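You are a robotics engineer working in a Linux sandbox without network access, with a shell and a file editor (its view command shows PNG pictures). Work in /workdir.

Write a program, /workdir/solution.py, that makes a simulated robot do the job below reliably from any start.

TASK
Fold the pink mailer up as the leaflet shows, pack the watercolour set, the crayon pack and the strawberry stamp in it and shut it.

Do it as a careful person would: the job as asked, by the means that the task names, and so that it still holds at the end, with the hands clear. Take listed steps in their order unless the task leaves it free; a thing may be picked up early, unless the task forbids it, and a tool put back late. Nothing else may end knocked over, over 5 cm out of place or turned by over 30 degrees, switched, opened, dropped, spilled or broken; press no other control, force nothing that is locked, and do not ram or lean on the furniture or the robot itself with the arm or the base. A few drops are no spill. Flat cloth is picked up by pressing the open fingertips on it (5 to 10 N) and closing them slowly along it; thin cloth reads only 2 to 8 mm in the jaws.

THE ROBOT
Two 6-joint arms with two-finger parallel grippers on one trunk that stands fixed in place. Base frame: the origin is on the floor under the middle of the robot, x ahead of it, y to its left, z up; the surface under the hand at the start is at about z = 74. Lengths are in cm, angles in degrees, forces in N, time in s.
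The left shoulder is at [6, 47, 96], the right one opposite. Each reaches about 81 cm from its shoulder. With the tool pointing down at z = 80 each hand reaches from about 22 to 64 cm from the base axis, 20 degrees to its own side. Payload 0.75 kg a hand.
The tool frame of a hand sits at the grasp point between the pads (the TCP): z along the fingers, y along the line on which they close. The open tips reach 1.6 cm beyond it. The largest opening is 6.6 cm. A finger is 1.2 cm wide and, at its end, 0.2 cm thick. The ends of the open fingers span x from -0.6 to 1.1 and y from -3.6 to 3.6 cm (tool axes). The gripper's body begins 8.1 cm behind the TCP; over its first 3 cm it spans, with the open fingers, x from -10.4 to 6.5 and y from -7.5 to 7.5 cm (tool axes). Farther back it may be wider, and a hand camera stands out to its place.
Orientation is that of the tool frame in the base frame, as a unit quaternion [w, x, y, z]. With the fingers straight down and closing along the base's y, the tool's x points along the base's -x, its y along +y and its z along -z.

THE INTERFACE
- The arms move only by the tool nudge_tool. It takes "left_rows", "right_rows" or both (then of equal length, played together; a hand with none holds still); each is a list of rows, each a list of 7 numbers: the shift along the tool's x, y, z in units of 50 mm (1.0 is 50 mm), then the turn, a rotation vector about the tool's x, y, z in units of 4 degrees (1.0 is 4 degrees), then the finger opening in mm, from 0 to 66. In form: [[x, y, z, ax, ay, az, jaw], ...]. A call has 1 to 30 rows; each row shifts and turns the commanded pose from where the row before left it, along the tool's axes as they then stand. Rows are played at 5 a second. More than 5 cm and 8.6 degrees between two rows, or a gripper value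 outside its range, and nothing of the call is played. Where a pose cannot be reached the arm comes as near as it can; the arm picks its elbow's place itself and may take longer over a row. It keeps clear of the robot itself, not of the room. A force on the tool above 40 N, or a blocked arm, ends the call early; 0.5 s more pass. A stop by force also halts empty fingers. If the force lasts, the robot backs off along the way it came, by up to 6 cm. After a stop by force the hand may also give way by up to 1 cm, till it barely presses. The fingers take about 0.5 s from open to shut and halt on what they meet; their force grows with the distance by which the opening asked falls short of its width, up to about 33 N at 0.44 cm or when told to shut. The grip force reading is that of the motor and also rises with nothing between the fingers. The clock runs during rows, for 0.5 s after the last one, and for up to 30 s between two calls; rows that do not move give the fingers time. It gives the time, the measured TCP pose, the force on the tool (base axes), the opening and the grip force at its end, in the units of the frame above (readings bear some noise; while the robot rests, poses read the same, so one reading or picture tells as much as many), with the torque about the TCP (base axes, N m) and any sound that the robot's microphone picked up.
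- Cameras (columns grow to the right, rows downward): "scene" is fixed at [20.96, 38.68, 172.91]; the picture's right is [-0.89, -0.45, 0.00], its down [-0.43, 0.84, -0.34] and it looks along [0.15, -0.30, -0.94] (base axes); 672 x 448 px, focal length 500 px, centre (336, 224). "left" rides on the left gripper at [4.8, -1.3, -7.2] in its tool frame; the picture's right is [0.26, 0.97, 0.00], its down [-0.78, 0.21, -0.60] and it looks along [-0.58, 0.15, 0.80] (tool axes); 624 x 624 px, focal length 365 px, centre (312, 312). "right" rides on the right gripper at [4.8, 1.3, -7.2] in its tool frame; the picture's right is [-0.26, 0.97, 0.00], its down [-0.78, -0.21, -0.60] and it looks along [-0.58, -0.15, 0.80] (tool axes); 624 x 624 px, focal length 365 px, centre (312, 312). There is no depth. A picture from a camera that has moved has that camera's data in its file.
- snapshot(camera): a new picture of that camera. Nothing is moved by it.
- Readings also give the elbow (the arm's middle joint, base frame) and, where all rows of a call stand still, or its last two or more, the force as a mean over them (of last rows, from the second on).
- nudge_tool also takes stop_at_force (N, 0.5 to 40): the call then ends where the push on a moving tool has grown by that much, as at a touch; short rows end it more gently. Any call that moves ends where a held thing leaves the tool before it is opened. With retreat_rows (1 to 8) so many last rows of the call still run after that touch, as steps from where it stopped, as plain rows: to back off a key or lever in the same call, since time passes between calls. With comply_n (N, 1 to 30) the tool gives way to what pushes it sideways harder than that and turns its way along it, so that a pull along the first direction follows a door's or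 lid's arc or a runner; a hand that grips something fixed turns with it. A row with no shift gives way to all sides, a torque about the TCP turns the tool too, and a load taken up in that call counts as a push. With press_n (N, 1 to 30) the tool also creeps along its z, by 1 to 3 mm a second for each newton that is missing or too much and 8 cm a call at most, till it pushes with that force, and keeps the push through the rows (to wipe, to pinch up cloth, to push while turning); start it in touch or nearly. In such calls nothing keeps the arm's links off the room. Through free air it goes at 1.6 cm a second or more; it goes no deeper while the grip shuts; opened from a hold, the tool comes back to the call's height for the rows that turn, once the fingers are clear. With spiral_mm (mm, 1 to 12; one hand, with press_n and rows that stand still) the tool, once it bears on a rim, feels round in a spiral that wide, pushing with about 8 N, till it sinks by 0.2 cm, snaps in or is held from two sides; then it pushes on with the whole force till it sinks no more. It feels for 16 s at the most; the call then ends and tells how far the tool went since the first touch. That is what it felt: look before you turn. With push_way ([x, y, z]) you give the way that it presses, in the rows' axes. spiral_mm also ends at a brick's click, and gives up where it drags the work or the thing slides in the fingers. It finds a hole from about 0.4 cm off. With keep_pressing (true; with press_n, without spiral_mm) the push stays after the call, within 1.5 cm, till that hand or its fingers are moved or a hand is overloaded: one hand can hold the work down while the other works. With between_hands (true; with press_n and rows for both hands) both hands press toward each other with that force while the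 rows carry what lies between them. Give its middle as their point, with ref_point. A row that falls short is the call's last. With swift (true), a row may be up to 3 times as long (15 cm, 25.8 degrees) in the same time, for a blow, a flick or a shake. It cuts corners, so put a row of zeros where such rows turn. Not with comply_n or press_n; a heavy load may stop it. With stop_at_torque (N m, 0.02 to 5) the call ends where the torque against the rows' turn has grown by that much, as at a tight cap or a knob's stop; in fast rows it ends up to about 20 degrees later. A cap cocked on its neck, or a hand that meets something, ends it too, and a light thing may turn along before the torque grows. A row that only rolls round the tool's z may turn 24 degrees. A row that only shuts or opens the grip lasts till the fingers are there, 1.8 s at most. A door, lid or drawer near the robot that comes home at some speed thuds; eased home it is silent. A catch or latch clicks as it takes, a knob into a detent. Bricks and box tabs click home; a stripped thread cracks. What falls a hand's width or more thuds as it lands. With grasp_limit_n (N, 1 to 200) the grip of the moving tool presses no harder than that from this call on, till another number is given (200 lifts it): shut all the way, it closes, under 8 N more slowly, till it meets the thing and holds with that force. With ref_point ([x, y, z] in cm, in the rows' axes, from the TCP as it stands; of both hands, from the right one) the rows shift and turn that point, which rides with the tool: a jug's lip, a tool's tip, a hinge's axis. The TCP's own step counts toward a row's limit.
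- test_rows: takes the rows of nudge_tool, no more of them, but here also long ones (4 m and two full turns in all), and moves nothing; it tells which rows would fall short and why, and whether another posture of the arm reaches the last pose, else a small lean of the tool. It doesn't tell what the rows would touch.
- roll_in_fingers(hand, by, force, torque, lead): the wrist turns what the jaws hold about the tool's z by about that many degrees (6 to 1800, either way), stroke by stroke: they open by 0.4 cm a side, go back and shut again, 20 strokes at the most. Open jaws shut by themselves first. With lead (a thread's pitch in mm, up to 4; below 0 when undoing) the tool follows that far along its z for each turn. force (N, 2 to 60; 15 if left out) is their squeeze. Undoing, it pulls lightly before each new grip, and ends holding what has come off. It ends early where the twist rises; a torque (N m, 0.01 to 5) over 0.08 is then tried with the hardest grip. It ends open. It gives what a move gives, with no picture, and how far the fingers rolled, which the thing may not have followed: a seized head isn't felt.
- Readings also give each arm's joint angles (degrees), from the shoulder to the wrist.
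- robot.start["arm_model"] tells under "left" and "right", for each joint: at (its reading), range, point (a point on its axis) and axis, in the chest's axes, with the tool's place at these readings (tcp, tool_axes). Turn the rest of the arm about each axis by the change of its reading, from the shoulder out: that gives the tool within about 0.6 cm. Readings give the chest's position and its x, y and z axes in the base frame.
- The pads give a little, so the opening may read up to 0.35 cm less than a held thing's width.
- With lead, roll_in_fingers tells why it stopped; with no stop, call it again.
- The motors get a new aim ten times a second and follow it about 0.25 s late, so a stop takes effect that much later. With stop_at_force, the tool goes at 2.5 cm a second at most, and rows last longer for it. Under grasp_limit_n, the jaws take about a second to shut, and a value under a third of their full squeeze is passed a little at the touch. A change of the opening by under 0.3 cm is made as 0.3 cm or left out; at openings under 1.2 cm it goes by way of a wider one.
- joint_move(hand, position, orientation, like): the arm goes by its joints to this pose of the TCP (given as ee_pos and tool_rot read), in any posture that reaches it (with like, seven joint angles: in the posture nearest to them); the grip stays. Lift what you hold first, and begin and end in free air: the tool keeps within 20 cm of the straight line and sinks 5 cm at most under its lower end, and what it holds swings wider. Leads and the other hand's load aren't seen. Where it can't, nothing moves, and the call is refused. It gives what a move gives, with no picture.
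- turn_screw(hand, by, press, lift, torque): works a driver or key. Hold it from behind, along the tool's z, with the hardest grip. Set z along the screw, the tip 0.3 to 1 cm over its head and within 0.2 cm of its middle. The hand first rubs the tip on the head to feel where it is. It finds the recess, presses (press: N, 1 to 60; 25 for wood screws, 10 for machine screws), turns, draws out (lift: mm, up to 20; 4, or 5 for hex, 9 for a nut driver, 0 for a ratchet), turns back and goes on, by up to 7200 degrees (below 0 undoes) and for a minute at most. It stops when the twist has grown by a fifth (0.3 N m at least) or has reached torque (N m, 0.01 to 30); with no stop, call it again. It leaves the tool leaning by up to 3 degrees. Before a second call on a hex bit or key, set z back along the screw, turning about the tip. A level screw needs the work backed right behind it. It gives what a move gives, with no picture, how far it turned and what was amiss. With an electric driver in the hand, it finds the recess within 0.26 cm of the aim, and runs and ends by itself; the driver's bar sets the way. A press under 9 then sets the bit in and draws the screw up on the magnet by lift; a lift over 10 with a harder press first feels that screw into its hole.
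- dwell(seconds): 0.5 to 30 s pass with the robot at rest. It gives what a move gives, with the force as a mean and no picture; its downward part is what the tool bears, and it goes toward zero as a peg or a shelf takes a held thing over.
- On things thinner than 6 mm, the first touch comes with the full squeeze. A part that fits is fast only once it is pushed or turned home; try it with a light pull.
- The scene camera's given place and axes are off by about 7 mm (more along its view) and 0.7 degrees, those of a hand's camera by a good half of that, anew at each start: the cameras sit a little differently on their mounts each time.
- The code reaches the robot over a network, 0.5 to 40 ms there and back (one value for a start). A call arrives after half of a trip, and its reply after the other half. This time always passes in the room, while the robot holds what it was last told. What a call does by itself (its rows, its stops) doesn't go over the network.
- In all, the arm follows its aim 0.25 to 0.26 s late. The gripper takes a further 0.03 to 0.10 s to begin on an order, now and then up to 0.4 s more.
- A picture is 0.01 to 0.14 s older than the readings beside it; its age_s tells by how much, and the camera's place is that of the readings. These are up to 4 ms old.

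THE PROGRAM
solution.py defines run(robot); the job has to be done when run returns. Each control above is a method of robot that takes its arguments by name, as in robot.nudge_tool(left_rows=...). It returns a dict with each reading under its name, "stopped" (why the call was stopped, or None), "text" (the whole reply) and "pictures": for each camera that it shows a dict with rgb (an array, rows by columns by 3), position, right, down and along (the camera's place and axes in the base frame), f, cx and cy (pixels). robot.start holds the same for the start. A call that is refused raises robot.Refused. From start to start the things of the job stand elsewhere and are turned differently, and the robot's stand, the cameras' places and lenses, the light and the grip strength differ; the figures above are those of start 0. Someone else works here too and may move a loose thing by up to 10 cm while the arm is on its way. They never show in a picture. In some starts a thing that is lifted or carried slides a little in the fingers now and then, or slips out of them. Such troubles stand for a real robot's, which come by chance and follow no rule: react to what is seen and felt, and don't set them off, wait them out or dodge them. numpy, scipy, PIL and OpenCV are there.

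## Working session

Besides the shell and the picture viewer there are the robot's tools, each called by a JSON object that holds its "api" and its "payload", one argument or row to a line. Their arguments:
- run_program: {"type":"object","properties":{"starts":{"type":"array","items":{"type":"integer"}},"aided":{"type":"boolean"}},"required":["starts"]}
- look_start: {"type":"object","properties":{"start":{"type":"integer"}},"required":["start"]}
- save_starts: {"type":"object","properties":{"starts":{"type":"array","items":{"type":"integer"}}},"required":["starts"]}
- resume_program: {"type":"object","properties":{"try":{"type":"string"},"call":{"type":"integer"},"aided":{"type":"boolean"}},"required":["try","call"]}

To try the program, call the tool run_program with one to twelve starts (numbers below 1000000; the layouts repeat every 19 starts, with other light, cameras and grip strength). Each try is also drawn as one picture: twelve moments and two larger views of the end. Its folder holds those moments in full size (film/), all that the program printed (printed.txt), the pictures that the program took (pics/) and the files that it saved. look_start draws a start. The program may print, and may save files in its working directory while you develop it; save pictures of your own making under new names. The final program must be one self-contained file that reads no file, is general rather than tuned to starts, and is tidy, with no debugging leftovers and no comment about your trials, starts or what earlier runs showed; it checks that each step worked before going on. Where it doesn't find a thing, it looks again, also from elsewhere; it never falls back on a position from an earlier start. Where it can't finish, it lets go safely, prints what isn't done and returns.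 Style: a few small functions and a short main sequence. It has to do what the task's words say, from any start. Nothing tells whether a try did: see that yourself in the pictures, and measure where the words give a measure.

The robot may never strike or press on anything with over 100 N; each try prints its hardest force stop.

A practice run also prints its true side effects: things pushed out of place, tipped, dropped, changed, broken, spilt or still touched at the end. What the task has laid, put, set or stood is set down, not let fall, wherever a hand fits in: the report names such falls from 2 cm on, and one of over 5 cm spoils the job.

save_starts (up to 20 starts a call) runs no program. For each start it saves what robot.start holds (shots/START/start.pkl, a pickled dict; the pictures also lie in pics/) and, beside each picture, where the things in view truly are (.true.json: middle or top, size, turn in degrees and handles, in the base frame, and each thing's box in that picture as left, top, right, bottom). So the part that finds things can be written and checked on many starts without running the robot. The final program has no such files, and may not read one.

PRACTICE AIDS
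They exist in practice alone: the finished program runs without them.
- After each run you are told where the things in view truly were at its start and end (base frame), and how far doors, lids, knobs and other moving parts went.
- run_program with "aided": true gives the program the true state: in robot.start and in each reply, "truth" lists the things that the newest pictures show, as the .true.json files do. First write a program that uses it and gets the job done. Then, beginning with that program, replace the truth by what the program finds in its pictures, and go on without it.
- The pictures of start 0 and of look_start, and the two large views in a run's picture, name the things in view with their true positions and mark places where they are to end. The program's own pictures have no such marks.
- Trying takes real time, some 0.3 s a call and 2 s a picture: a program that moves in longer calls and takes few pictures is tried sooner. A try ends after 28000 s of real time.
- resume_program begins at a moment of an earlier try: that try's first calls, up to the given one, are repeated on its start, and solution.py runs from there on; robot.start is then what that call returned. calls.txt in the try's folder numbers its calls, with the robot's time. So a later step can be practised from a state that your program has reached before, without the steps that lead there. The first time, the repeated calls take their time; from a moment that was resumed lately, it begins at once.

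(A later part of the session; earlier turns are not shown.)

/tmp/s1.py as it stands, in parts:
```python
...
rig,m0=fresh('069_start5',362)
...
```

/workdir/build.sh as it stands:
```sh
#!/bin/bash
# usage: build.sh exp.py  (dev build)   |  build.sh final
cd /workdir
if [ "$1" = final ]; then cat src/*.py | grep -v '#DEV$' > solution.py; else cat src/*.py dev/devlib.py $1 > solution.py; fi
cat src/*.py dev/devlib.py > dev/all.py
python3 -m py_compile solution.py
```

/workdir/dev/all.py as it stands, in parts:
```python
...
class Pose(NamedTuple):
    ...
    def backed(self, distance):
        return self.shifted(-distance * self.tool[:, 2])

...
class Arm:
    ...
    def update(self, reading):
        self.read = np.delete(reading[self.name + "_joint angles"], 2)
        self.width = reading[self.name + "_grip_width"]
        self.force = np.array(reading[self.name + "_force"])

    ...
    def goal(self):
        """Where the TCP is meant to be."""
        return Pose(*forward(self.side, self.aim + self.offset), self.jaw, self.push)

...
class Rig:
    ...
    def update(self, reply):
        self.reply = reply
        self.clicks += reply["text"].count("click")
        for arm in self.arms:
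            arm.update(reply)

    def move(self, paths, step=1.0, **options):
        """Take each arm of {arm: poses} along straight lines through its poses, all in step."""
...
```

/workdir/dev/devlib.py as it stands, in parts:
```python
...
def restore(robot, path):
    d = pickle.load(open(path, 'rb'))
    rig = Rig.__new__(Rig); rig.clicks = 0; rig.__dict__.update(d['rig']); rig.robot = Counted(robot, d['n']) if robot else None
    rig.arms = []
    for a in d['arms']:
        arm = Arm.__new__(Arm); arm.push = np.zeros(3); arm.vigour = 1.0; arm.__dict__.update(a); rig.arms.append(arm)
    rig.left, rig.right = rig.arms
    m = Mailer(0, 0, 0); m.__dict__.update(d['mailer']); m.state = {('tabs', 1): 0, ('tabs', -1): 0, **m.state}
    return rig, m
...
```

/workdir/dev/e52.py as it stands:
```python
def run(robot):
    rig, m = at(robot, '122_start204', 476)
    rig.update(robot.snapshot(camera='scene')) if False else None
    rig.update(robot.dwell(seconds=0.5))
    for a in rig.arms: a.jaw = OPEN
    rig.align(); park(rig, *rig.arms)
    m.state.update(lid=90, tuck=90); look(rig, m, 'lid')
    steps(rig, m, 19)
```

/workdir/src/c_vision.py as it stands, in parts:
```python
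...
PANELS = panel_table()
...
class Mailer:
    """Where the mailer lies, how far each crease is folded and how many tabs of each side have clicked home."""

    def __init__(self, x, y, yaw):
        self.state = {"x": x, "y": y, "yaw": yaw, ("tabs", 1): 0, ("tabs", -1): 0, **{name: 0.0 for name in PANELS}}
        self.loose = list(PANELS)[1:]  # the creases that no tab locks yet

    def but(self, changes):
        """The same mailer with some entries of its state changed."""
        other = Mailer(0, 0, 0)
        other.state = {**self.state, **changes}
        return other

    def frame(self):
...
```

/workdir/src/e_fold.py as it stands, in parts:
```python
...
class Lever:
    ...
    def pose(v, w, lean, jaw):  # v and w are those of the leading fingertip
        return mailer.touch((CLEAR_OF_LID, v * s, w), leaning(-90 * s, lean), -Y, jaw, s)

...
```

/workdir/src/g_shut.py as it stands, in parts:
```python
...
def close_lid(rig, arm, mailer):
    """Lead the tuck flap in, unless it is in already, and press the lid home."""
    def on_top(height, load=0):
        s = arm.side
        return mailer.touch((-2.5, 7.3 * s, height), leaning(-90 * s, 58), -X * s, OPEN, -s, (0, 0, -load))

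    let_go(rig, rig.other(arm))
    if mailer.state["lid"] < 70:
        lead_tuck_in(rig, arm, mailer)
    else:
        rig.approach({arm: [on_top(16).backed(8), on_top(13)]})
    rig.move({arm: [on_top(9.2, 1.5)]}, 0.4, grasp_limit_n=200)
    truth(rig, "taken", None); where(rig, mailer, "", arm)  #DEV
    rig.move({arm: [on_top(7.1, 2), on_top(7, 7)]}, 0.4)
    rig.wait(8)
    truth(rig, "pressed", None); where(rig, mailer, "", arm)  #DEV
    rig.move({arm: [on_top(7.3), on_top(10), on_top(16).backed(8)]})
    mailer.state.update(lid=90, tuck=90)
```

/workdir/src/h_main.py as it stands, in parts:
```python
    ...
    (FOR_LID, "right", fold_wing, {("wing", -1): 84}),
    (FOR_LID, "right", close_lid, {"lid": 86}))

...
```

```bash
cd /workdir && grep -h "^\[pressed\]" -A1 runs/122_start*/log.txt runs/11[24]_start*/log.txt runs/109_start*/log.txt | grep miss | sed 's/.*miss \[\(.*\)\] .deg.*/\1/' | awk '{printf "%s ", $3}'; echo
python3 - <<'EOF'
p='src/g_shut.py'; s=open(p).read()
a='''    rig.move({arm: [on_top(7.3), on_top(10), on_top(16).backed(8)]})
    mailer.state.update(lid=90, tuck=90)
'''
b='''    mailer.state.update(lid=90, tuck=90, home=arm.pose()[0][2] < arm.goal().p[2] + 0.2)
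    rig.move({arm: [on_top(7.3), on_top(10), on_top(16).backed(8)]})
'''
assert a in s
open(p,'w').write(s.replace(a,b))
p='src/c_vision.py'; s=open(p).read()
a='''    """Where the mailer lies, how far each crease is folded and how many tabs of each side have clicked home."""

    def __init__(self, x, y, yaw):
        self.state = {"x": x, "y": y, "yaw": yaw, ("tabs", 1): 0, ("tabs", -1): 0, **{name: 0.0 for name in PANELS}}
'''
b='''    """Where the mailer lies, how far each crease is folded, how many tabs have clicked and whether the lid is home."""

    def __init__(self, x, y, yaw):
        self.state = {"x": x, "y": y, "yaw": yaw, ("tabs", 1): 0, ("tabs", -1): 0, "home": False,
                      **dict.fromkeys(PANELS, 0.0)}
'''
assert a in s
open(p,'w').write(s.replace(a,b))
p='src/h_main.py'; s=open(p).read()
open(p,'w').write(s.replace('{"lid": 86}','{"lid": 84, "home": True}'))
EOF
sed -i "s/m.state = {('tabs', 1): 0, ('tabs', -1): 0, \*\*m.state}/m.state = {('tabs', 1): 0, ('tabs', -1): 0, 'home': False, **m.state}/" dev/devlib.py
./build.sh dev/e52.py; grep -n "def bring" -A28 src/e_fold.py
```

```text
-0.5 -0.4 -0.5 -0.5 -0.5 -0.5 -0.5 -0.5 -0.5 -0.5 -0.5 -0.5 -0.5 -0.5 -0.5 -0.5 -0.5 -0.5 -0.4 -0.5 -0.6 -0.5 -0.6 -0.5 -0.5 -0.5 -0.5 -0.6 -0.5 -0.5 -0.5 -0.5 -0.5 -0.5 -0.5 
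116:def bring(rig, mailer, goal):
117-    """See to it that the mailer lies at (x, y, yaw), unless its lid hangs over the walls by which it is moved."""
118-    for _ in range(5):
119-        placed = np.all(np.abs(np.subtract([mailer.state[name] for name in PLACE], goal)) < TOLERANCE)
120-        if placed or mailer.state["lid"] > 25 and mailer.state["tuck"] > 25:
121-            return
122-        (slide if mailer.state["outer", -1] < 15 else carry)(rig, mailer, goal)
123-        look(rig, mailer)
124-    raise Trouble("the mailer doesn't slide into place")
125-
126-
127-# ---------------------------------------------------------------- folding
128-
129-class Lever:
130-    """Poses in which the trailing finger of an open hand pries up a panel by its edge."""
131-
132-    def __init__(self, mailer, name, edge, aside=0, finger=1):
133-        _, hinge, axis, _ = PANELS[name]
134-        self.mailer, self.name, self.out, self.finger = mailer, name, np.cross(Z, axis), finger
135-        self.start = max(mailer.state[name], 0)
136-        self.radius = (vec(*edge, 0) - hinge) @ self.out
137-        self.hinge = vec(*edge, 0) - self.radius * self.out
138-        self.fingers = rot(self.out, aside) @ (-cos(8) * Z - sin(8) * self.out)
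139-
140-    def at(self, angle, below=0.0, squeeze=0.0, down=0.0, off=0.0):
141-        """With the edge at this angle, the fingertip lower than it and `off` farther out, squeezing along the panel."""
142-        way, normal = cos(angle) * self.out + sin(angle) * Z, cos(angle) * Z - sin(angle) * self.out
143-        point = self.hinge + self.radius * way + below * self.fingers + off * self.out
144-        lift = 2 * normal if squeeze and not down else 0
```

{"api": "resume_program", "payload": {
  "try": "117_start204",
  "call": 459,
  "aided": true
}}

```text
start 204: the program ran to its end; ended at 1368 s after 64 calls; force stops 0; side effects: none; picture: runs/124_start204/film.png
truly, at the start (base frame, cm): pink mailer middle [29.1, 3.0, 74.1], turned -109.0 degrees; watercolour set middle [39.3, -29.3, 75.7], turned -90.0 degrees; pink mailer inside top [29.5, 2.9, 74.3], turned -109.0 degrees; crayon pack middle [30.5, -29.6, 75.7], turned -85.0 degrees; strawberry stamp middle [48.1, -29.0, 75.8], turned -83.0 degrees; prize board middle [39.3, -29.3, 74.4], turned -88.0 degrees; pink mailer back wall middle [38.6, -0.3, 74.1], turned to -0.0 degrees (shut 90.0, open 0.0); pink mailer front wall middle [19.7, 6.3, 74.1], turned to 0.0 degrees (shut 90.0, open 0.0); pink mailer right outer wall middle [24.4, -10.5, 74.1], turned to 0.0 degrees (shut 90.0, open 0.0); pink mailer right back ear middle [34.0, -13.0, 74.1], turned to 0.0 degrees (shut 90.0, open 0.0); pink mailer right front ear middle [15.3, -6.5, 74.1], turned to -0.0 degrees (shut 90.0, open 0.0); pink mailer right wall top middle [23.2, -14.0, 74.1], turned to 0.0 degrees (shut 90.0, open 0.0); pink mailer left outer wall middle [33.8, 16.4, 74.1], turned to 0.0 degrees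 (shut 90.0, open 0.0); pink mailer left back ear middle [43.0, 12.4, 74.1], turned to 0.0 degrees (shut 90.0, open 0.0); pink mailer right inner wall middle [21.9, -17.5, 74.1], turned to 0.0 degrees (shut 90.0, open 0.0); pink mailer left front ear middle [24.2, 19.0, 74.1], turned to -0.0 degrees (shut 90.0, open 0.0)
truly, at the end (base frame, cm): prize board middle [39.3, -29.3, 74.4], turned -88.0 degrees; pink mailer right wall top middle [38.7, -11.0, 80.9], turned to 93.6 degrees (shut 90.0, open 0.0); pink mailer left wall top middle [37.4, 10.0, 80.9], turned to 94.7 degrees (shut 90.0, open 0.0); pink mailer right outer wall middle [38.7, -11.4, 77.6], turned to 89.6 degrees (shut 90.0, open 0.0); pink mailer left outer wall middle [37.4, 10.3, 77.6], turned to 89.6 degrees (shut 90.0, open 0.0); pink mailer right lid wing middle [38.3, -10.0, 79.0], turned to 94.4 degrees (shut 90.0, open 0.0); pink mailer left lid wing middle [37.2, 8.9, 79.0], turned to 94.9 degrees (shut 90.0, open 0.0)
truly, parts that move: pink mailer back wall turns from 90 (shut) to 0 (open) degrees: -0 at the start, -0 to 91.1 on the way, 91.1 at the end; pink mailer front wall turns from 90 (shut) to 0 (open) degrees: 0 at the start, 0 to 89.6 on the way, 89.6 at the end; pink mailer right outer wall turns from 90 (shut) to 0 (open) degrees: 0 at the start, 0 to 89.6 on the way, 89.6 at the end; pink mailer right back ear turns from 90 (shut) to 0 (open) degrees: 0 at the start, 0 to 0 on the way, 0 at the end; pink mailer right front ear turns from 90 (shut) to 0 (open) degrees: -0 at the start, -0 to 89.6 on the way, 89.6 at the end; pink mailer right wall top turns from 90 (shut) to 0 (open) degrees: 0 at the start, 0 to 93.7 on the way, 93.6 at the end; pink mailer left outer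 wall turns from 90 (shut) to 0 (open) degrees: 0 at the start, 0 to 89.6 on the way, 89.6 at the end; pink mailer left back ear turns from 90 (shut) to 0 (open) degrees: 0 at the start, 0 to 0 on the way, 0 at the end
```

```bash
cd /workdir && cat runs/124_start204/log.txt | cut -c1-200
```

```text
resumed from state 476 at call 476
  aligned left [-0.  -0.   0.1] 1220.5 None
  aligned right [ 0.  -0.1  0.1] 1221.2 None
[look] #482 t=1222 x=38.0 y=-0.5 yaw=4 lid=87 tuck=90 Lw=95 Rw=90 e=0.92
== 19 close_lid from call 482
[taken] #487 lid=84 tuck=95 Lw=95 Rw=94
  () r miss [ 0.1  0.1 -0.2] 1deg F [3. 1. 5.] w 6.6
[pressed] #490 lid=84 tuck=95 Lw=95 Rw=94
  () r miss [0.3 0.3 0.5] 3deg F [ 5.  2. 20.] w 6.6
[look] #496 t=1258 x=38.1 y=-0.5 yaw=4 lid=87 tuck=90 Lw=95 Rw=90 e=0.96
[taken] #501 lid=84 tuck=95 Lw=95 Rw=94
  () r miss [-0.  -0.1 -0.3] 1deg F [2. 1. 5.] w 6.6
[pressed] #504 lid=84 tuck=95 Lw=95 Rw=94
  () r miss [0.2 0.1 0.5] 3deg F [ 3.  1. 21.] w 6.6
[look] #510 t=1295 x=38.1 y=-0.5 yaw=4 lid=87 tuck=90 Lw=95 Rw=90 e=0.92
[taken] #515 lid=84 tuck=95 Lw=95 Rw=94
  () r miss [ 0.1  0.2 -0.3] 1deg F [1. 1. 5.] w 6.6
[pressed] #518 lid=84 tuck=95 Lw=95 Rw=94
  () r miss [0.3 0.3 0.5] 3deg F [ 3.  2. 21.] w 6.6
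[look] #524 t=1331 x=38.0 y=-0.5 yaw=4 lid=87 tuck=90 Lw=95 Rw=90 e=0.95
[taken] #529 lid=84 tuck=95 Lw=95 Rw=94
  () r miss [ 0.1 -0.  -0.3] 1deg F [-0.  0.  5.] w 6.6
[pressed] #532 lid=84 tuck=95 Lw=95 Rw=94
  () r miss [0.4 0.1 0.5] 3deg F [ 2.  1. 22.] w 6.6
[look] #538 t=1367 x=38.0 y=-0.5 yaw=4 lid=87 tuck=90 Lw=95 Rw=90 e=0.96
FAILED Trouble("close lid with the right hand doesn't work") ['steps:1673', 'fold:1507'] 538
[failed] #539 Lw=95 Rw=94
```

```bash
cd /workdir && sed -i 's/arm.goal().p\[2\] + 0.2)/arm.goal().p[2] + 0.1)/' src/g_shut.py && ./build.sh final && cp solution.py backup_final_v3.py && grep -c DEV solution.py; wc -l solution.py; awk 'length>130' solution.py | wc -l
```

```text
0
1499 solution.py
0
```

{"api": "run_program", "payload": {
  "starts": [216,217,218,219,220,221,222,223,224,225,226,227]
}}

```text
start 216: the program ran to its end; ended at 1357 s after 618 calls; force stops 0; side effects: none; picture: runs/125_start216/film.png
truly, at the start (base frame, cm): pink mailer middle [30.4, 13.6, 74.1], turned -61.0 degrees; watercolour set middle [40.6, -24.7, 75.7], turned -81.0 degrees; pink mailer inside top [30.7, 13.7, 74.3], turned -61.0 degrees; crayon pack middle [31.9, -26.4, 75.7], turned -76.0 degrees; strawberry stamp middle [49.2, -23.1, 75.8], turned -74.0 degrees; pink mailer back wall middle [39.1, 18.5, 74.1], turned to -0.0 degrees (shut 90.0, open 0.0); pink mailer right back ear middle [45.6, 6.6, 74.1], turned to 0.0 degrees (shut 90.0, open 0.0); pink mailer right outer wall middle [37.3, 1.1, 74.1], turned to 0.0 degrees (shut 90.0, open 0.0); pink mailer lid middle [47.8, 23.3, 74.1], turned to 0.0 degrees (shut 90.0, open 0.0); pink mailer right lid wing middle [53.9, 12.7, 74.1], turned to 0.0 degrees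 (shut 90.0, open 0.0); pink mailer right wall top middle [39.2, -2.1, 74.1], turned to 0.0 degrees (shut 90.0, open 0.0); pink mailer right inner wall middle [41.0, -5.3, 74.1], turned to 0.0 degrees (shut 90.0, open 0.0); pink mailer front wall middle [21.6, 8.6, 74.1], turned to 0.0 degrees (shut 90.0, open 0.0); pink mailer right front ear middle [28.3, -3.1, 74.1], turned to -0.0 degrees (shut 90.0, open 0.0); pink mailer left back ear middle [32.4, 30.2, 74.1], turned to 0.0 degrees (shut 90.0, open 0.0); pink mailer left outer wall middle [23.4, 26.0, 74.1], turned to 0.0 degrees (shut 90.0, open 0.0)
truly, at the end (base frame, cm): pink mailer middle [32.2, 0.2, 74.1], turned -63.0 degrees; watercolour set middle [35.5, -4.3, 75.1], turned -152.0 degrees; pink mailer inside top [32.6, 0.3, 74.3], turned -63.0 degrees; crayon pack middle [32.1, 1.1, 75.1], turned -155.0 degrees; strawberry stamp middle [28.2, 4.8, 75.2], turned 113.0 degrees; pink mailer left lid wing middle [33.2, 14.3, 87.5], turned to -2.6 degrees (shut 90.0, open 0.0); prize board middle [40.6, -24.7, 74.4], turned -79.0 degrees; pink mailer right lid wing middle [44.0, -7.7, 87.6], turned to 0.2 degrees (shut 90.0, open 0.0); pink mailer tuck flap middle [39.0, 3.5, 97.0], turned to 0.0 degrees (shut 90.0, open 0.0); pink mailer right wall top middle [37.0, -9.3, 80.9], turned to 93.0 degrees (shut 90.0, open 0.0); pink mailer left back ear middle [30.8, 11.2, 77.5], turned to 89.6 degrees (shut 90.0, open 0.0); pink mailer right outer wall middle [37.1, -9.5, 77.6], turned to 89.6 degrees (shut 90.0, open 0.0); pink mailer left wall top middle [27.5, 9.6, 80.9], turned to 94.8 degrees (shut 90.0, open 0.0); pink mailer right inner wall middle [36.8, -8.9, 77.6], turned to 86.3 degrees (shut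 90.0, open 0.0); pink mailer lid middle [38.5, 3.3, 87.4], turned to -2.0 degrees (shut 90.0, open 0.0); pink mailer left outer wall middle [27.4, 9.9, 77.6], turned to 89.6 degrees (shut 90.0, open 0.0)
truly, parts that move: pink mailer back wall turns from 90 (shut) to 0 (open) degrees: -0 at the start, -0.1 to 91.1 on the way, 89.3 at the end; pink mailer right back ear turns from 90 (shut) to 0 (open) degrees: 0 at the start, -6.1 to 138.4 on the way, 89.6 at the end; pink mailer right outer wall turns from 90 (shut) to 0 (open) degrees: 0 at the start, -2.6 to 92 on the way, 89.6 at the end; pink mailer lid turns from 90 (shut) to 0 (open) degrees: 0 at the start, -13.9 to 16.9 on the way, -2 at the end; pink mailer right lid wing turns from 90 (shut) to 0 (open) degrees: 0 at the start, 0 to 0.3 on the way, 0.2 at the end; pink mailer right wall top turns from 90 (shut) to 0 (open) degrees: 0 at the start, -1 to 98 on the way, 93 at the end; pink mailer right inner wall turns from 90 (shut) to 0 (open) degrees: 0 at the start, 0 to 108.8 on the way, 86.3 at the end; pink mailer front wall turns from 90 (shut) to 0 (open) degrees: 0 at the start, 0 to 149.5 on the way, 89.1 at the end
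Starting over: a finger has met something at the watercolour set
Starting over: the strawberry stamp isn't in view
Starting over: the strawberry stamp isn't in view
Starting over: the strawberry stamp isn't in view
Starting over: the strawberry stamp isn't in view
Starting over: the strawberry stamp isn't in view
Starting over: the strawberry stamp isn't in view
Starting over: the strawberry stamp isn't in view
Not done: packing and shutting, because the strawberry stamp can't be packed

start 217: the program ran to its end; ended at 1238 s after 470 calls; force stops 0; side effects: none; picture: runs/125_start217/film.png
truly, at the start (base frame, cm): pink mailer middle [27.8, 5.0, 74.2], turned -67.0 degrees; watercolour set middle [36.2, -31.0, 75.7], turned 138.0 degrees; pink mailer inside top [28.2, 5.1, 74.3], turned -67.0 degrees; crayon pack middle [41.8, -24.3, 75.8], turned 143.0 degrees; strawberry stamp middle [30.6, -37.8, 75.8], turned 145.0 degrees; prize board middle [36.2, -31.0, 74.5], turned 140.0 degrees; pink mailer back wall middle [37.1, 8.9, 74.1], turned to 0.0 degrees (shut 90.0, open 0.0); pink mailer right back ear middle [42.2, -3.6, 74.1], turned to 0.0 degrees (shut 90.0, open 0.0); pink mailer right outer wall middle [33.4, -8.2, 74.2], turned to 0.0 degrees (shut 90.0, open 0.0); pink mailer right wall top middle [34.8, -11.6, 74.2], turned to -0.0 degrees (shut 90.0, open 0.0); pink mailer right lid wing middle [51.1, 1.4, 74.1], turned to 0.0 degrees (shut 90.0, open 0.0); pink mailer lid middle [46.2, 12.7, 74.1], turned to -0.0 degrees (shut 90.0, open 0.0); pink mailer right inner wall middle [36.2, -15.0, 74.1], turned to -0.0 degrees (shut 90.0, open 0.0); pink mailer front wall middle [18.6, 1.1, 74.2], turned to -0.0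 degrees (shut 90.0, open 0.0); pink mailer right front ear middle [23.9, -11.3, 74.2], turned to -0.0 degrees (shut 90.0, open 0.0); pink mailer left back ear middle [31.8, 21.2, 74.1], turned to 0.0 degrees (shut 90.0, open 0.0)
truly, at the end (base frame, cm): pink mailer middle [38.9, -0.4, 74.1], turned -89.0 degrees; prize board middle [36.1, -31.0, 74.4], turned 140.0 degrees; pink mailer right wall top middle [39.1, -10.9, 80.9], turned to 93.4 degrees (shut 90.0, open 0.0); pink mailer left wall top middle [38.7, 10.1, 80.9], turned to 94.8 degrees (shut 90.0, open 0.0); pink mailer right outer wall middle [39.1, -11.3, 77.6], turned to 89.6 degrees (shut 90.0, open 0.0); pink mailer right inner wall middle [39.1, -10.5, 77.6], turned to 86.0 degrees (shut 90.0, open 0.0); pink mailer right lid wing middle [39.1, -9.9, 78.2], turned to 94.9 degrees (shut 90.0, open 0.0); pink mailer left outer wall middle [38.7, 10.4, 77.6], turned to 89.6 degrees (shut 90.0, open 0.0); pink mailer left inner wall middle [38.7, 9.7, 77.5], turned to 84.6 degrees (shut 90.0, open 0.0); pink mailer left lid wing middle [38.7, 9.1, 78.2], turned to 95.0 degrees (shut 90.0, open 0.0)
truly, parts that move: pink mailer back wall turns from 90 (shut) to 0 (open) degrees: 0 at the start, -0.1 to 91.1 on the way, 91.1 at the end; pink mailer right back ear turns from 90 (shut) to 0 (open) degrees: 0 at the start, -4.6 to 142.1 on the way, 89.6 at the end; pink mailer right outer wall turns from 90 (shut) to 0 (open) degrees: 0 at the start, -1.2 to 90.8 on the way, 89.6 at the end; pink mailer right wall top turns from 90 (shut) to 0 (open) degrees: -0 at the start, -0.9 to 98.6 on the way, 93.4 at the end; pink mailer right lid wing turns from 90 (shut) to 0 (open) degrees: 0 at the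 start, -0.8 to 164.7 on the way, 94.9 at the end; pink mailer lid turns from 90 (shut) to 0 (open) degrees: -0 at the start, -14.6 to 90.9 on the way, 90.9 at the end; pink mailer right inner wall turns from 90 (shut) to 0 (open) degrees: -0 at the start, -0 to 108.1 on the way, 86 at the end; pink mailer front wall turns from 90 (shut) to 0 (open) degrees: -0 at the start, -0 to 152.6 on the way, 89.2 at the end
The mailer is folded, packed and shut.

start 218: the program ran to its end; ended at 1253 s after 479 calls; force stops 2, the hardest at 40 N; side effects: none; picture: runs/125_start218/film.png
truly, at the start (base frame, cm): pink mailer middle [28.3, 14.2, 74.1], turned -80.0 degrees; watercolour set middle [45.3, -32.4, 75.7], turned -29.0 degrees; pink mailer inside top [28.7, 14.3, 74.3], turned -80.0 degrees; crayon pack middle [41.4, -40.2, 75.7], turned -24.0 degrees; strawberry stamp middle [49.2, -24.5, 75.8], turned -22.0 degrees; pink mailer right back ear middle [40.5, 2.8, 74.1], turned to 0.0 degrees (shut 90.0, open 0.0); pink mailer right outer wall middle [30.9, 0.2, 74.1], turned to 0.0 degrees (shut 90.0, open 0.0); pink mailer right wall top middle [31.5, -3.5, 74.1], turned to 0.0 degrees (shut 90.0, open 0.0); pink mailer right inner wall middle [32.2, -7.1, 74.1], turned to 0.0 degrees (shut 90.0, open 0.0); pink mailer back wall middle [38.2, 16.0, 74.1], turned to -0.0 degrees (shut 90.0, open 0.0); pink mailer right front ear middle [21.0, -0.9, 74.1], turned to -0.0 degrees (shut 90.0, open 0.0); pink mailer right lid wing middle [50.2, 5.8, 74.1], turned to 0.0 degrees (shut 90.0, open 0.0); prize board middle [45.3, -32.4, 74.4], turned -27.0 degrees; pink mailer front wall middle [18.4, 12.4, 74.1], turned to 0.0 degrees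 (shut 90.0, open 0.0); pink mailer lid middle [47.9, 17.8, 74.1], turned to 0.0 degrees (shut 90.0, open 0.0); pink mailer left back ear middle [35.6, 29.3, 74.1], turned to 0.0 degrees (shut 90.0, open 0.0)
truly, at the end (base frame, cm): prize board middle [45.3, -32.4, 74.4], turned -27.0 degrees; pink mailer right wall top middle [38.9, -11.3, 80.9], turned to 94.2 degrees (shut 90.0, open 0.0); pink mailer left wall top middle [38.0, 9.7, 80.9], turned to 94.7 degrees (shut 90.0, open 0.0); pink mailer right outer wall middle [38.9, -11.6, 77.6], turned to 89.6 degrees (shut 90.0, open 0.0); pink mailer right inner wall middle [38.9, -10.9, 77.5], turned to 85.1 degrees (shut 90.0, open 0.0); pink mailer right lid wing middle [38.9, -10.3, 78.2], turned to 94.5 degrees (shut 90.0, open 0.0); pink mailer left outer wall middle [38.0, 10.1, 77.6], turned to 89.6 degrees (shut 90.0, open 0.0); pink mailer left inner wall middle [38.0, 9.4, 77.5], turned to 84.6 degrees (shut 90.0, open 0.0); pink mailer left lid wing middle [38.0, 8.8, 78.2], turned to 92.1 degrees (shut 90.0, open 0.0)
truly, parts that move: pink mailer right back ear turns from 90 (shut) to 0 (open) degrees: 0 at the start, -4.8 to 139.6 on the way, 89.6 at the end; pink mailer right outer wall turns from 90 (shut) to 0 (open) degrees: 0 at the start, -1.7 to 90.4 on the way, 89.6 at the end; pink mailer right wall top turns from 90 (shut) to 0 (open) degrees: 0 at the start, -1 to 99.3 on the way, 94.2 at the end; pink mailer right inner wall turns from 90 (shut) to 0 (open) degrees: 0 at the start, 0 to 108.6 on the way, 85.1 at the end; pink mailer back wall turns from 90 (shut) to 0 (open) degrees: -0 at the start, -0.1 to 91.1 on the way, 91.1 at the end; pink mailer right front ear turns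 from 90 (shut) to 0 (open) degrees: -0 at the start, -47.2 to 143 on the way, 89.6 at the end; pink mailer right lid wing turns from 90 (shut) to 0 (open) degrees: 0 at the start, -1.9 to 166.6 on the way, 94.5 at the end; pink mailer front wall turns from 90 (shut) to 0 (open) degrees: 0 at the start, 0 to 151.9 on the way, 89.2 at the end
Starting over: stopped in row 10 (left hand): the force on the tool passed its limit at 40 N (the readings are from after the stop); the commanded pose is now the measured one
The mailer is folded, packed and shut.

start 219: the program ran to its end; ended at 1223 s after 471 calls; force stops 0; side effects: none; picture: runs/125_start219/film.png
truly, at the start (base frame, cm): pink mailer middle [26.3, 6.4, 74.1], turned -68.0 degrees; watercolour set middle [44.9, -32.8, 75.7], turned 161.0 degrees; pink mailer inside top [26.7, 6.5, 74.3], turned -68.0 degrees; crayon pack middle [47.4, -24.4, 75.7], turned 166.0 degrees; strawberry stamp middle [42.4, -41.3, 75.8], turned 168.0 degrees; pink mailer right outer wall middle [31.7, -6.8, 74.1], turned to 0.0 degrees (shut 90.0, open 0.0); prize board middle [44.9, -32.8, 74.4], turned 163.0 degrees; pink mailer back wall middle [35.7, 10.2, 74.1], turned to -0.0 degrees (shut 90.0, open 0.0); pink mailer front wall middle [17.1, 2.6, 74.1], turned to 0.0 degrees (shut 90.0, open 0.0); pink mailer right wall top middle [33.2, -10.3, 74.1], turned to 0.0 degrees (shut 90.0, open 0.0); pink mailer right back ear middle [40.6, -2.3, 74.1], turned to 0.0 degrees (shut 90.0, open 0.0); pink mailer right front ear middle [22.3, -9.9, 74.1], turned to -0.0 degrees (shut 90.0, open 0.0); pink mailer right inner wall middle [34.5, -13.7, 74.1], turned to 0.0 degrees (shut 90.0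, open 0.0); pink mailer left outer wall middle [21.0, 19.6, 74.1], turned to 0.0 degrees (shut 90.0, open 0.0); pink mailer lid middle [44.8, 13.9, 74.1], turned to 0.0 degrees (shut 90.0, open 0.0); pink mailer right lid wing middle [49.6, 2.6, 74.1], turned to 0.0 degrees (shut 90.0, open 0.0)
truly, at the end (base frame, cm): prize board middle [44.9, -32.8, 74.4], turned 163.0 degrees; pink mailer right wall top middle [38.7, -10.9, 80.9], turned to 93.3 degrees (shut 90.0, open 0.0); pink mailer left wall top middle [37.8, 10.1, 80.9], turned to 93.9 degrees (shut 90.0, open 0.0); pink mailer right outer wall middle [38.7, -11.2, 77.6], turned to 89.6 degrees (shut 90.0, open 0.0); pink mailer right inner wall middle [38.6, -10.5, 77.6], turned to 86.1 degrees (shut 90.0, open 0.0); pink mailer right lid wing middle [38.6, -9.9, 78.2], turned to 94.7 degrees (shut 90.0, open 0.0); pink mailer left outer wall middle [37.8, 10.4, 77.6], turned to 89.6 degrees (shut 90.0, open 0.0); pink mailer left inner wall middle [37.8, 9.7, 77.6], turned to 85.5 degrees (shut 90.0, open 0.0); pink mailer left lid wing middle [37.8, 9.1, 78.2], turned to 94.5 degrees (shut 90.0, open 0.0)
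truly, parts that move: pink mailer right outer wall turns from 90 (shut) to 0 (open) degrees: 0 at the start, -3.2 to 90.6 on the way, 89.6 at the end; pink mailer back wall turns from 90 (shut) to 0 (open) degrees: -0 at the start, -0.1 to 91.1 on the way, 91.1 at the end; pink mailer front wall turns from 90 (shut) to 0 (open) degrees: 0 at the start, 0 to 152 on the way, 89.2 at the end; pink mailer right wall top turns from 90 (shut) to 0 (open) degrees: 0 at the start, -0.9 to 98.4 on the way, 93.3 at the end; pink mailer right back ear turns from 90 (shut) to 0 (open) degrees: 0 at the start, -4.5 to 143 on the way, 89.6 at the end; pink mailer right front ear turns from 90 (shut) to 0 (open) degrees: -0 at the start, -47.8 to 143.5 on the way, 89.6 at the end; pink mailer right inner wall turns from 90 (shut) to 0 (open) degrees: 0 at the start, 0 to 109.4 on the way, 86.1 at the end; pink mailer left outer wall turns from 90 (shut) to 0 (open) degrees: 0 at the start, 0 to 90.4 on the way, 89.6 at the end
The mailer is folded, packed and shut.

start 220: the program ran to its end; ended at 1285 s after 490 calls; force stops 0; side effects: none; picture: runs/125_start220/film.png
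truly, at the start (base frame, cm): pink mailer middle [32.0, -2.1, 74.2], turned -90.0 degrees; watercolour set middle [42.5, -29.1, 75.7], turned 112.0 degrees; pink mailer inside top [32.4, -2.1, 74.3], turned -90.0 degrees; crayon pack middle [50.6, -25.6, 75.8], turned 117.0 degrees; strawberry stamp middle [34.5, -32.6, 75.8], turned 119.0 degrees; pink mailer front wall middle [22.0, -2.1, 74.2], turned to 0.0 degrees (shut 90.0, open 0.0); pink mailer left outer wall middle [31.9, 12.2, 74.2], turned to 0.0 degrees (shut 90.0, open 0.0); prize board middle [42.5, -29.1, 74.5], turned 114.0 degrees; pink mailer left front ear middle [22.0, 11.4, 74.2], turned to -0.0 degrees (shut 90.0, open 0.0); pink mailer back wall middle [42.1, -2.0, 74.1], turned to 0.0 degrees (shut 90.0, open 0.0); pink mailer left wall top middle [31.9, 15.9, 74.2], turned to -0.0 degrees (shut 90.0, open 0.0); pink mailer right inner wall middle [32.1, -23.7, 74.2], turned to -0.0 degrees (shut 90.0, open 0.0); pink mailer left back ear middle [41.9, 11.5, 74.1], turned to 0.0 degrees (shut 90.0, open 0.0); pink mailer left inner wall middle [31.9, 19.6, 74.2], turned to -0.0 degrees (shut 90.0, open 0.0); pink mailer right outer wall middle [32.0, -16.3, 74.2], turned to 0.0 degrees (shut 90.0, open 0.0); pink mailer right front ear middle [22.1, -15.6, 74.2], turned to -0.0 degrees (shut 90.0, open 0.0)
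truly, at the end (base frame, cm): prize board middle [42.7, -28.0, 74.4], turned 109.0 degrees; pink mailer right wall top middle [38.8, -10.6, 80.9], turned to 92.9 degrees (shut 90.0, open 0.0); pink mailer left wall top middle [37.0, 10.4, 80.9], turned to 94.3 degrees (shut 90.0, open 0.0); pink mailer right outer wall middle [38.9, -10.9, 77.6], turned to 89.6 degrees (shut 90.0, open 0.0); pink mailer right inner wall middle [38.8, -10.2, 77.6], turned to 86.5 degrees (shut 90.0, open 0.0); pink mailer right lid wing middle [38.8, -9.6, 78.2], turned to 93.4 degrees (shut 90.0, open 0.0); pink mailer left outer wall middle [36.9, 10.7, 77.6], turned to 89.6 degrees (shut 90.0, open 0.0); pink mailer left inner wall middle [37.0, 10.0, 77.5], turned to 85.1 degrees (shut 90.0, open 0.0); pink mailer left lid wing middle [37.1, 9.3, 78.2], turned to 94.9 degrees (shut 90.0, open 0.0)
truly, parts that move: pink mailer front wall turns from 90 (shut) to 0 (open) degrees: 0 at the start, 0 to 151.9 on the way, 89.2 at the end; pink mailer left outer wall turns from 90 (shut) to 0 (open) degrees: 0 at the start, -0.1 to 90.4 on the way, 89.6 at the end; pink mailer left front ear turns from 90 (shut) to 0 (open) degrees: -0 at the start, -47.4 to 144.5 on the way, 89.6 at the end; pink mailer back wall turns from 90 (shut) to 0 (open) degrees: 0 at the start, -0.1 to 91.1 on the way, 91.1 at the end; pink mailer left wall top turns from 90 (shut) to 0 (open) degrees: -0 at the start, -0 to 98.2 on the way, 94.3 at the end; pink mailer right inner wall turns from 90 (shut) to 0 (open) degrees: -0 at the start, -0 to 109 on the way, 86.5 at the end; pink mailer left back ear turns from 90 (shut) to 0 (open) degrees: 0 at the start, -6.2 to 141.1 on the way, 89.6 at the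 end; pink mailer left inner wall turns from 90 (shut) to 0 (open) degrees: -0 at the start, -0.1 to 109.3 on the way, 85.1 at the end
Starting over: front and back wall can't be stood upright
The mailer is folded, packed and shut.

start 221: the program ran to its end; ended at 1316 s after 502 calls; force stops 1, the hardest at 40 N; side effects: none; picture: runs/125_start221/film.png
truly, at the start (base frame, cm): pink mailer middle [35.2, 18.1, 74.1], turned -125.0 degrees; watercolour set middle [51.2, -25.2, 75.7], turned -76.0 degrees; pink mailer inside top [35.5, 17.8, 74.3], turned -125.0 degrees; crayon pack middle [42.7, -27.7, 75.7], turned -71.0 degrees; strawberry stamp middle [59.6, -22.8, 75.8], turned -69.0 degrees; pink mailer right back ear middle [35.6, 1.3, 74.1], turned to 0.0 degrees (shut 90.0, open 0.0); pink mailer right outer wall middle [27.0, 6.4, 74.1], turned to 0.0 degrees (shut 90.0, open 0.0); pink mailer back wall middle [43.4, 12.3, 74.1], turned to -0.0 degrees (shut 90.0, open 0.0); pink mailer right wall top middle [24.9, 3.3, 74.1], turned to 0.0 degrees (shut 90.0, open 0.0); pink mailer right inner wall middle [22.8, 0.3, 74.1], turned to 0.0 degrees (shut 90.0, open 0.0); pink mailer right lid wing middle [44.6, -3.5, 74.1], turned to 0.0 degrees (shut 90.0, open 0.0); pink mailer right front ear middle [19.3, 12.7, 74.1], turned to -0.0 degrees (shut 90.0, open 0.0); prize board middle [51.2, -25.2, 74.4], turned -74.0 degrees; pink mailer lid middle [51.5, 6.6, 74.1], turned to 0.0 degrees (shut 90.0, open 0.0); pink mailer front wall middle [27.0, 23.8, 74.1], turned to 0.0 degrees (shut 90.0, open 0.0); pink mailer left back ear middle [51.0, 23.4, 74.1], turned to 0.0 degrees (shut 90.0, open 0.0)
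truly, at the end (base frame, cm): prize board middle [51.2, -25.2, 74.4], turned -74.0 degrees; pink mailer left wall top middle [38.3, 10.7, 80.9], turned to 94.6 degrees (shut 90.0, open 0.0); pink mailer right wall top middle [40.2, -10.3, 80.9], turned to 93.5 degrees (shut 90.0, open 0.0); pink mailer left outer wall middle [38.2, 11.0, 77.6], turned to 89.6 degrees (shut 90.0, open 0.0); pink mailer left inner wall middle [38.3, 10.3, 77.5], turned to 84.8 degrees (shut 90.0, open 0.0); pink mailer left lid wing middle [38.3, 9.7, 78.2], turned to 94.1 degrees (shut 90.0, open 0.0); pink mailer right outer wall middle [40.2, -10.6, 77.6], turned to 89.6 degrees (shut 90.0, open 0.0); pink mailer right inner wall middle [40.1, -9.9, 77.6], turned to 85.8 degrees (shut 90.0, open 0.0); pink mailer right lid wing middle [40.1, -9.3, 78.2], turned to 93.7 degrees (shut 90.0, open 0.0)
truly, parts that move: pink mailer right back ear turns from 90 (shut) to 0 (open) degrees: 0 at the start, -5.1 to 144.6 on the way, 89.6 at the end; pink mailer right outer wall turns from 90 (shut) to 0 (open) degrees: 0 at the start, -2.4 to 90.6 on the way, 89.6 at the end; pink mailer back wall turns from 90 (shut) to 0 (open) degrees: -0 at the start, -0 to 91.1 on the way, 91.1 at the end; pink mailer right wall top turns from 90 (shut) to 0 (open) degrees: 0 at the start, -1 to 98.2 on the way, 93.5 at the end; pink mailer right inner wall turns from 90 (shut) to 0 (open) degrees: 0 at the start, 0 to 108 on the way, 85.8 at the end; pink mailer right lid wing turns from 90 (shut) to 0 (open) degrees: 0 at the start, -6.5 to 163.7 on the way, 93.7 at the end; pink mailer right front ear turns from 90 (shut) to 0 (open) degrees: -0 at the start, -39 to 143.1 on the way, 89.6 at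 the end; pink mailer lid turns from 90 (shut) to 0 (open) degrees: 0 at the start, -15.4 to 90.9 on the way, 90.9 at the end
Starting over: stopped in row 8 (left hand): the force on the tool passed its limit at 40 N (the readings are from after the stop); the commanded pose is now the measured one
The mailer is folded, packed and shut.

start 222: the program ran to its end; ended at 1318 s after 500 calls; force stops 1, the hardest at 40 N; side effects: none; picture: runs/125_start222/film.png
truly, at the start (base frame, cm): pink mailer middle [28.5, 3.6, 74.1], turned -68.0 degrees; watercolour set middle [32.0, -33.8, 75.7], turned -101.0 degrees; pink mailer inside top [28.8, 3.8, 74.3], turned -68.0 degrees; crayon pack middle [23.3, -32.4, 75.7], turned -96.0 degrees; strawberry stamp middle [40.7, -35.2, 75.8], turned -94.0 degrees; pink mailer right outer wall middle [33.9, -9.5, 74.1], turned to 0.0 degrees (shut 90.0, open 0.0); pink mailer front wall middle [19.2, -0.2, 74.1], turned to 0.0 degrees (shut 90.0, open 0.0); pink mailer right front ear middle [24.4, -12.6, 74.1], turned to -0.0 degrees (shut 90.0, open 0.0); pink mailer right wall top middle [35.3, -13.0, 74.1], turned to 0.0 degrees (shut 90.0, open 0.0); pink mailer back wall middle [37.8, 7.5, 74.1], turned to -0.0 degrees (shut 90.0, open 0.0); pink mailer right back ear middle [42.8, -5.1, 74.1], turned to 0.0 degrees (shut 90.0, open 0.0); pink mailer right inner wall middle [36.7, -16.4, 74.1], turned to 0.0 degrees (shut 90.0, open 0.0); prize board middle [32.0, -33.8, 74.4], turned -99.0 degrees; pink mailer left outer wall middle [23.1, 16.8, 74.1], turned to 0.0 degrees (shut 90.0, open 0.0); pink mailer left back ear middle [32.5, 19.9, 74.1], turned to 0.0 degrees (shut 90.0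, open 0.0); pink mailer lid middle [46.9, 11.2, 74.1], turned to 0.0 degrees (shut 90.0, open 0.0)
truly, at the end (base frame, cm): prize board middle [32.0, -33.8, 74.4], turned -99.0 degrees; pink mailer right wall top middle [39.3, -10.5, 80.9], turned to 94.4 degrees (shut 90.0, open 0.0); pink mailer left wall top middle [38.1, 10.5, 80.9], turned to 94.8 degrees (shut 90.0, open 0.0); pink mailer right outer wall middle [39.3, -10.8, 77.6], turned to 89.6 degrees (shut 90.0, open 0.0); pink mailer right inner wall middle [39.2, -10.1, 77.5], turned to 85.0 degrees (shut 90.0, open 0.0); pink mailer left outer wall middle [38.0, 10.9, 77.6], turned to 89.6 degrees (shut 90.0, open 0.0); pink mailer right lid wing middle [39.2, -9.4, 78.2], turned to 94.7 degrees (shut 90.0, open 0.0); pink mailer left lid wing middle [38.1, 9.7, 78.2], turned to 90.4 degrees (shut 90.0, open 0.0); pink mailer left inner wall middle [38.1, 10.2, 77.5], turned to 84.6 degrees (shut 90.0, open 0.0)
truly, parts that move: pink mailer right outer wall turns from 90 (shut) to 0 (open) degrees: 0 at the start, -3.4 to 90.5 on the way, 89.6 at the end; pink mailer front wall turns from 90 (shut) to 0 (open) degrees: 0 at the start, 0 to 151.9 on the way, 89.2 at the end; pink mailer right front ear turns from 90 (shut) to 0 (open) degrees: -0 at the start, -47.1 to 145.1 on the way, 89.6 at the end; pink mailer right wall top turns from 90 (shut) to 0 (open) degrees: 0 at the start, -0.7 to 99.1 on the way, 94.4 at the end; pink mailer back wall turns from 90 (shut) to 0 (open) degrees: -0 at the start, -0 to 91.1 on the way, 91.1 at the end; pink mailer right back ear turns from 90 (shut) to 0 (open) degrees: 0 at the start, -5.4 to 141.8 on the way, 89.6 at the end; pink mailer right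 inner wall turns from 90 (shut) to 0 (open) degrees: 0 at the start, 0 to 108.5 on the way, 85 at the end; pink mailer left outer wall turns from 90 (shut) to 0 (open) degrees: 0 at the start, -0.1 to 90.4 on the way, 89.6 at the end
Starting over: stopped in row 7 (left hand): the force on the tool passed its limit at 40 N (the readings are from after the stop); the commanded pose is now the measured one
The mailer is folded, packed and shut.

start 223: the program ran to its end; ended at 1234 s after 472 calls; force stops 0; side effects: none; picture: runs/125_start223/film.png
truly, at the start (base frame, cm): pink mailer middle [29.1, 3.0, 74.1], turned -109.0 degrees; watercolour set middle [39.3, -29.3, 75.7], turned -90.0 degrees; pink mailer inside top [29.5, 2.9, 74.3], turned -109.0 degrees; crayon pack middle [30.5, -29.6, 75.7], turned -85.0 degrees; strawberry stamp middle [48.1, -29.0, 75.8], turned -83.0 degrees; prize board middle [39.3, -29.3, 74.4], turned -88.0 degrees; pink mailer back wall middle [38.6, -0.3, 74.1], turned to -0.0 degrees (shut 90.0, open 0.0); pink mailer left back ear middle [43.0, 12.5, 74.1], turned to 0.0 degrees (shut 90.0, open 0.0); pink mailer left outer wall middle [33.8, 16.4, 74.1], turned to 0.0 degrees (shut 90.0, open 0.0); pink mailer right inner wall middle [22.0, -17.4, 74.1], turned to 0.0 degrees (shut 90.0, open 0.0); pink mailer lid middle [47.9, -3.6, 74.1], turned to 0.0 degrees (shut 90.0, open 0.0); pink mailer front wall middle [19.7, 6.3, 74.1], turned to 0.0 degrees (shut 90.0, open 0.0); pink mailer left wall top middle [35.1, 20.0, 74.1], turned to 0.0 degrees (shut 90.0, open 0.0); pink mailer right back ear middle [34.0, -13.0, 74.1], turned to 0.0 degrees (shut 90.0, open 0.0); pink mailer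 left lid wing middle [52.1, 7.9, 74.1], turned to 0.0 degrees (shut 90.0, open 0.0); pink mailer right wall top middle [23.2, -14.0, 74.1], turned to 0.0 degrees (shut 90.0, open 0.0)
truly, at the end (base frame, cm): prize board middle [39.3, -29.3, 74.4], turned -88.0 degrees; pink mailer right wall top middle [38.7, -11.3, 80.9], turned to 93.7 degrees (shut 90.0, open 0.0); pink mailer left wall top middle [37.9, 9.7, 80.9], turned to 94.6 degrees (shut 90.0, open 0.0); pink mailer right outer wall middle [38.7, -11.7, 77.6], turned to 89.6 degrees (shut 90.0, open 0.0); pink mailer right inner wall middle [38.7, -10.9, 77.6], turned to 85.7 degrees (shut 90.0, open 0.0); pink mailer right lid wing middle [38.7, -10.3, 78.2], turned to 94.4 degrees (shut 90.0, open 0.0); pink mailer left outer wall middle [37.9, 10.0, 77.6], turned to 89.6 degrees (shut 90.0, open 0.0); pink mailer left inner wall middle [37.9, 9.3, 77.5], turned to 84.8 degrees (shut 90.0, open 0.0); pink mailer left lid wing middle [37.9, 8.7, 78.2], turned to 94.8 degrees (shut 90.0, open 0.0)
truly, parts that move: pink mailer back wall turns from 90 (shut) to 0 (open) degrees: -0 at the start, -0.1 to 91.1 on the way, 91.1 at the end; pink mailer left back ear turns from 90 (shut) to 0 (open) degrees: 0 at the start, -3.3 to 143.6 on the way, 89.6 at the end; pink mailer left outer wall turns from 90 (shut) to 0 (open) degrees: 0 at the start, 0 to 90.4 on the way, 89.6 at the end; pink mailer right inner wall turns from 90 (shut) to 0 (open) degrees: 0 at the start, 0 to 110.1 on the way, 85.7 at the end; pink mailer lid turns from 90 (shut) to 0 (open) degrees: 0 at the start, -15.5 to 90.9 on the way, 90.9 at the end; pink mailer front wall turns from 90 (shut) to 0 (open) degrees: 0 at the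 start, 0 to 150.2 on the way, 89.2 at the end; pink mailer left wall top turns from 90 (shut) to 0 (open) degrees: 0 at the start, 0 to 98.7 on the way, 94.6 at the end; pink mailer right back ear turns from 90 (shut) to 0 (open) degrees: 0 at the start, -3.3 to 141.1 on the way, 89.6 at the end
The mailer is folded, packed and shut.

start 224: the program ran to its end; ended at 1223 s after 465 calls; force stops 0; side effects: none; picture: runs/125_start224/film.png
truly, at the start (base frame, cm): pink mailer middle [28.7, 10.1, 74.1], turned -115.0 degrees; watercolour set middle [43.6, -28.3, 75.7], turned -104.0 degrees; pink mailer inside top [29.1, 9.9, 74.3], turned -115.0 degrees; crayon pack middle [35.0, -26.5, 75.7], turned -99.0 degrees; strawberry stamp middle [52.2, -30.1, 75.8], turned -97.0 degrees; pink mailer back wall middle [37.9, 5.9, 74.1], turned to -0.0 degrees (shut 90.0, open 0.0); prize board middle [43.6, -28.3, 74.4], turned -102.0 degrees; pink mailer right lid wing middle [41.8, -9.5, 74.1], turned to 0.0 degrees (shut 90.0, open 0.0); pink mailer left back ear middle [43.4, 18.2, 74.1], turned to 0.0 degrees (shut 90.0, open 0.0); pink mailer lid middle [46.8, 1.7, 74.1], turned to 0.0 degrees (shut 90.0, open 0.0); pink mailer right back ear middle [32.1, -6.3, 74.1], turned to 0.0 degrees (shut 90.0, open 0.0); pink mailer left outer wall middle [34.7, 23.0, 74.1], turned to 0.0 degrees (shut 90.0, open 0.0); pink mailer right outer wall middle [22.8, -2.8, 74.1], turned to 0.0 degrees (shut 90.0, open 0.0); pink mailer front wall middle [19.7, 14.3, 74.1], turned to 0.0 degrees (shut 90.0, open 0.0); pink mailer left lid wing middle [52.1, 12.8, 74.1], turned to 0.0 degrees (shut 90.0, open 0.0); pink mailer left wall top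 middle [36.3, 26.4, 74.1], turned to 0.0 degrees (shut 90.0, open 0.0)
truly, at the end (base frame, cm): prize board middle [43.6, -28.3, 74.4], turned -102.0 degrees; pink mailer right wall top middle [39.1, -10.3, 80.9], turned to 93.5 degrees (shut 90.0, open 0.0); pink mailer left wall top middle [36.8, 10.6, 80.9], turned to 94.5 degrees (shut 90.0, open 0.0); pink mailer right outer wall middle [39.2, -10.6, 77.6], turned to 89.6 degrees (shut 90.0, open 0.0); pink mailer left outer wall middle [36.7, 11.0, 77.6], turned to 89.6 degrees (shut 90.0, open 0.0); pink mailer right inner wall middle [39.1, -9.9, 77.6], turned to 85.9 degrees (shut 90.0, open 0.0); pink mailer right lid wing middle [39.0, -9.2, 78.2], turned to 94.9 degrees (shut 90.0, open 0.0); pink mailer left inner wall middle [36.8, 10.3, 77.5], turned to 84.9 degrees (shut 90.0, open 0.0); pink mailer left lid wing middle [36.9, 9.6, 78.2], turned to 94.2 degrees (shut 90.0, open 0.0)
truly, parts that move: pink mailer back wall turns from 90 (shut) to 0 (open) degrees: -0 at the start, -0 to 91.1 on the way, 91.1 at the end; pink mailer right lid wing turns from 90 (shut) to 0 (open) degrees: 0 at the start, -2.1 to 163.8 on the way, 94.9 at the end; pink mailer left back ear turns from 90 (shut) to 0 (open) degrees: 0 at the start, -3.8 to 141.3 on the way, 89.6 at the end; pink mailer lid turns from 90 (shut) to 0 (open) degrees: 0 at the start, -14.6 to 90.9 on the way, 90.9 at the end; pink mailer right back ear turns from 90 (shut) to 0 (open) degrees: 0 at the start, -3.8 to 142.9 on the way, 89.6 at the end; pink mailer left outer wall turns from 90 (shut) to 0 (open) degrees: 0 at the start, 0 to 90.4 on the way, 89.6 at the end; pink mailer right outer wall turns from 90 (shut) to 0 (open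) degrees: 0 at the start, -1.6 to 90.8 on the way, 89.6 at the end; pink mailer front wall turns from 90 (shut) to 0 (open) degrees: 0 at the start, 0 to 149.3 on the way, 89.2 at the end
The mailer is folded, packed and shut.

start 225: the program ran to its end; ended at 1221 s after 468 calls; force stops 0; side effects: none; picture: runs/125_start225/film.png
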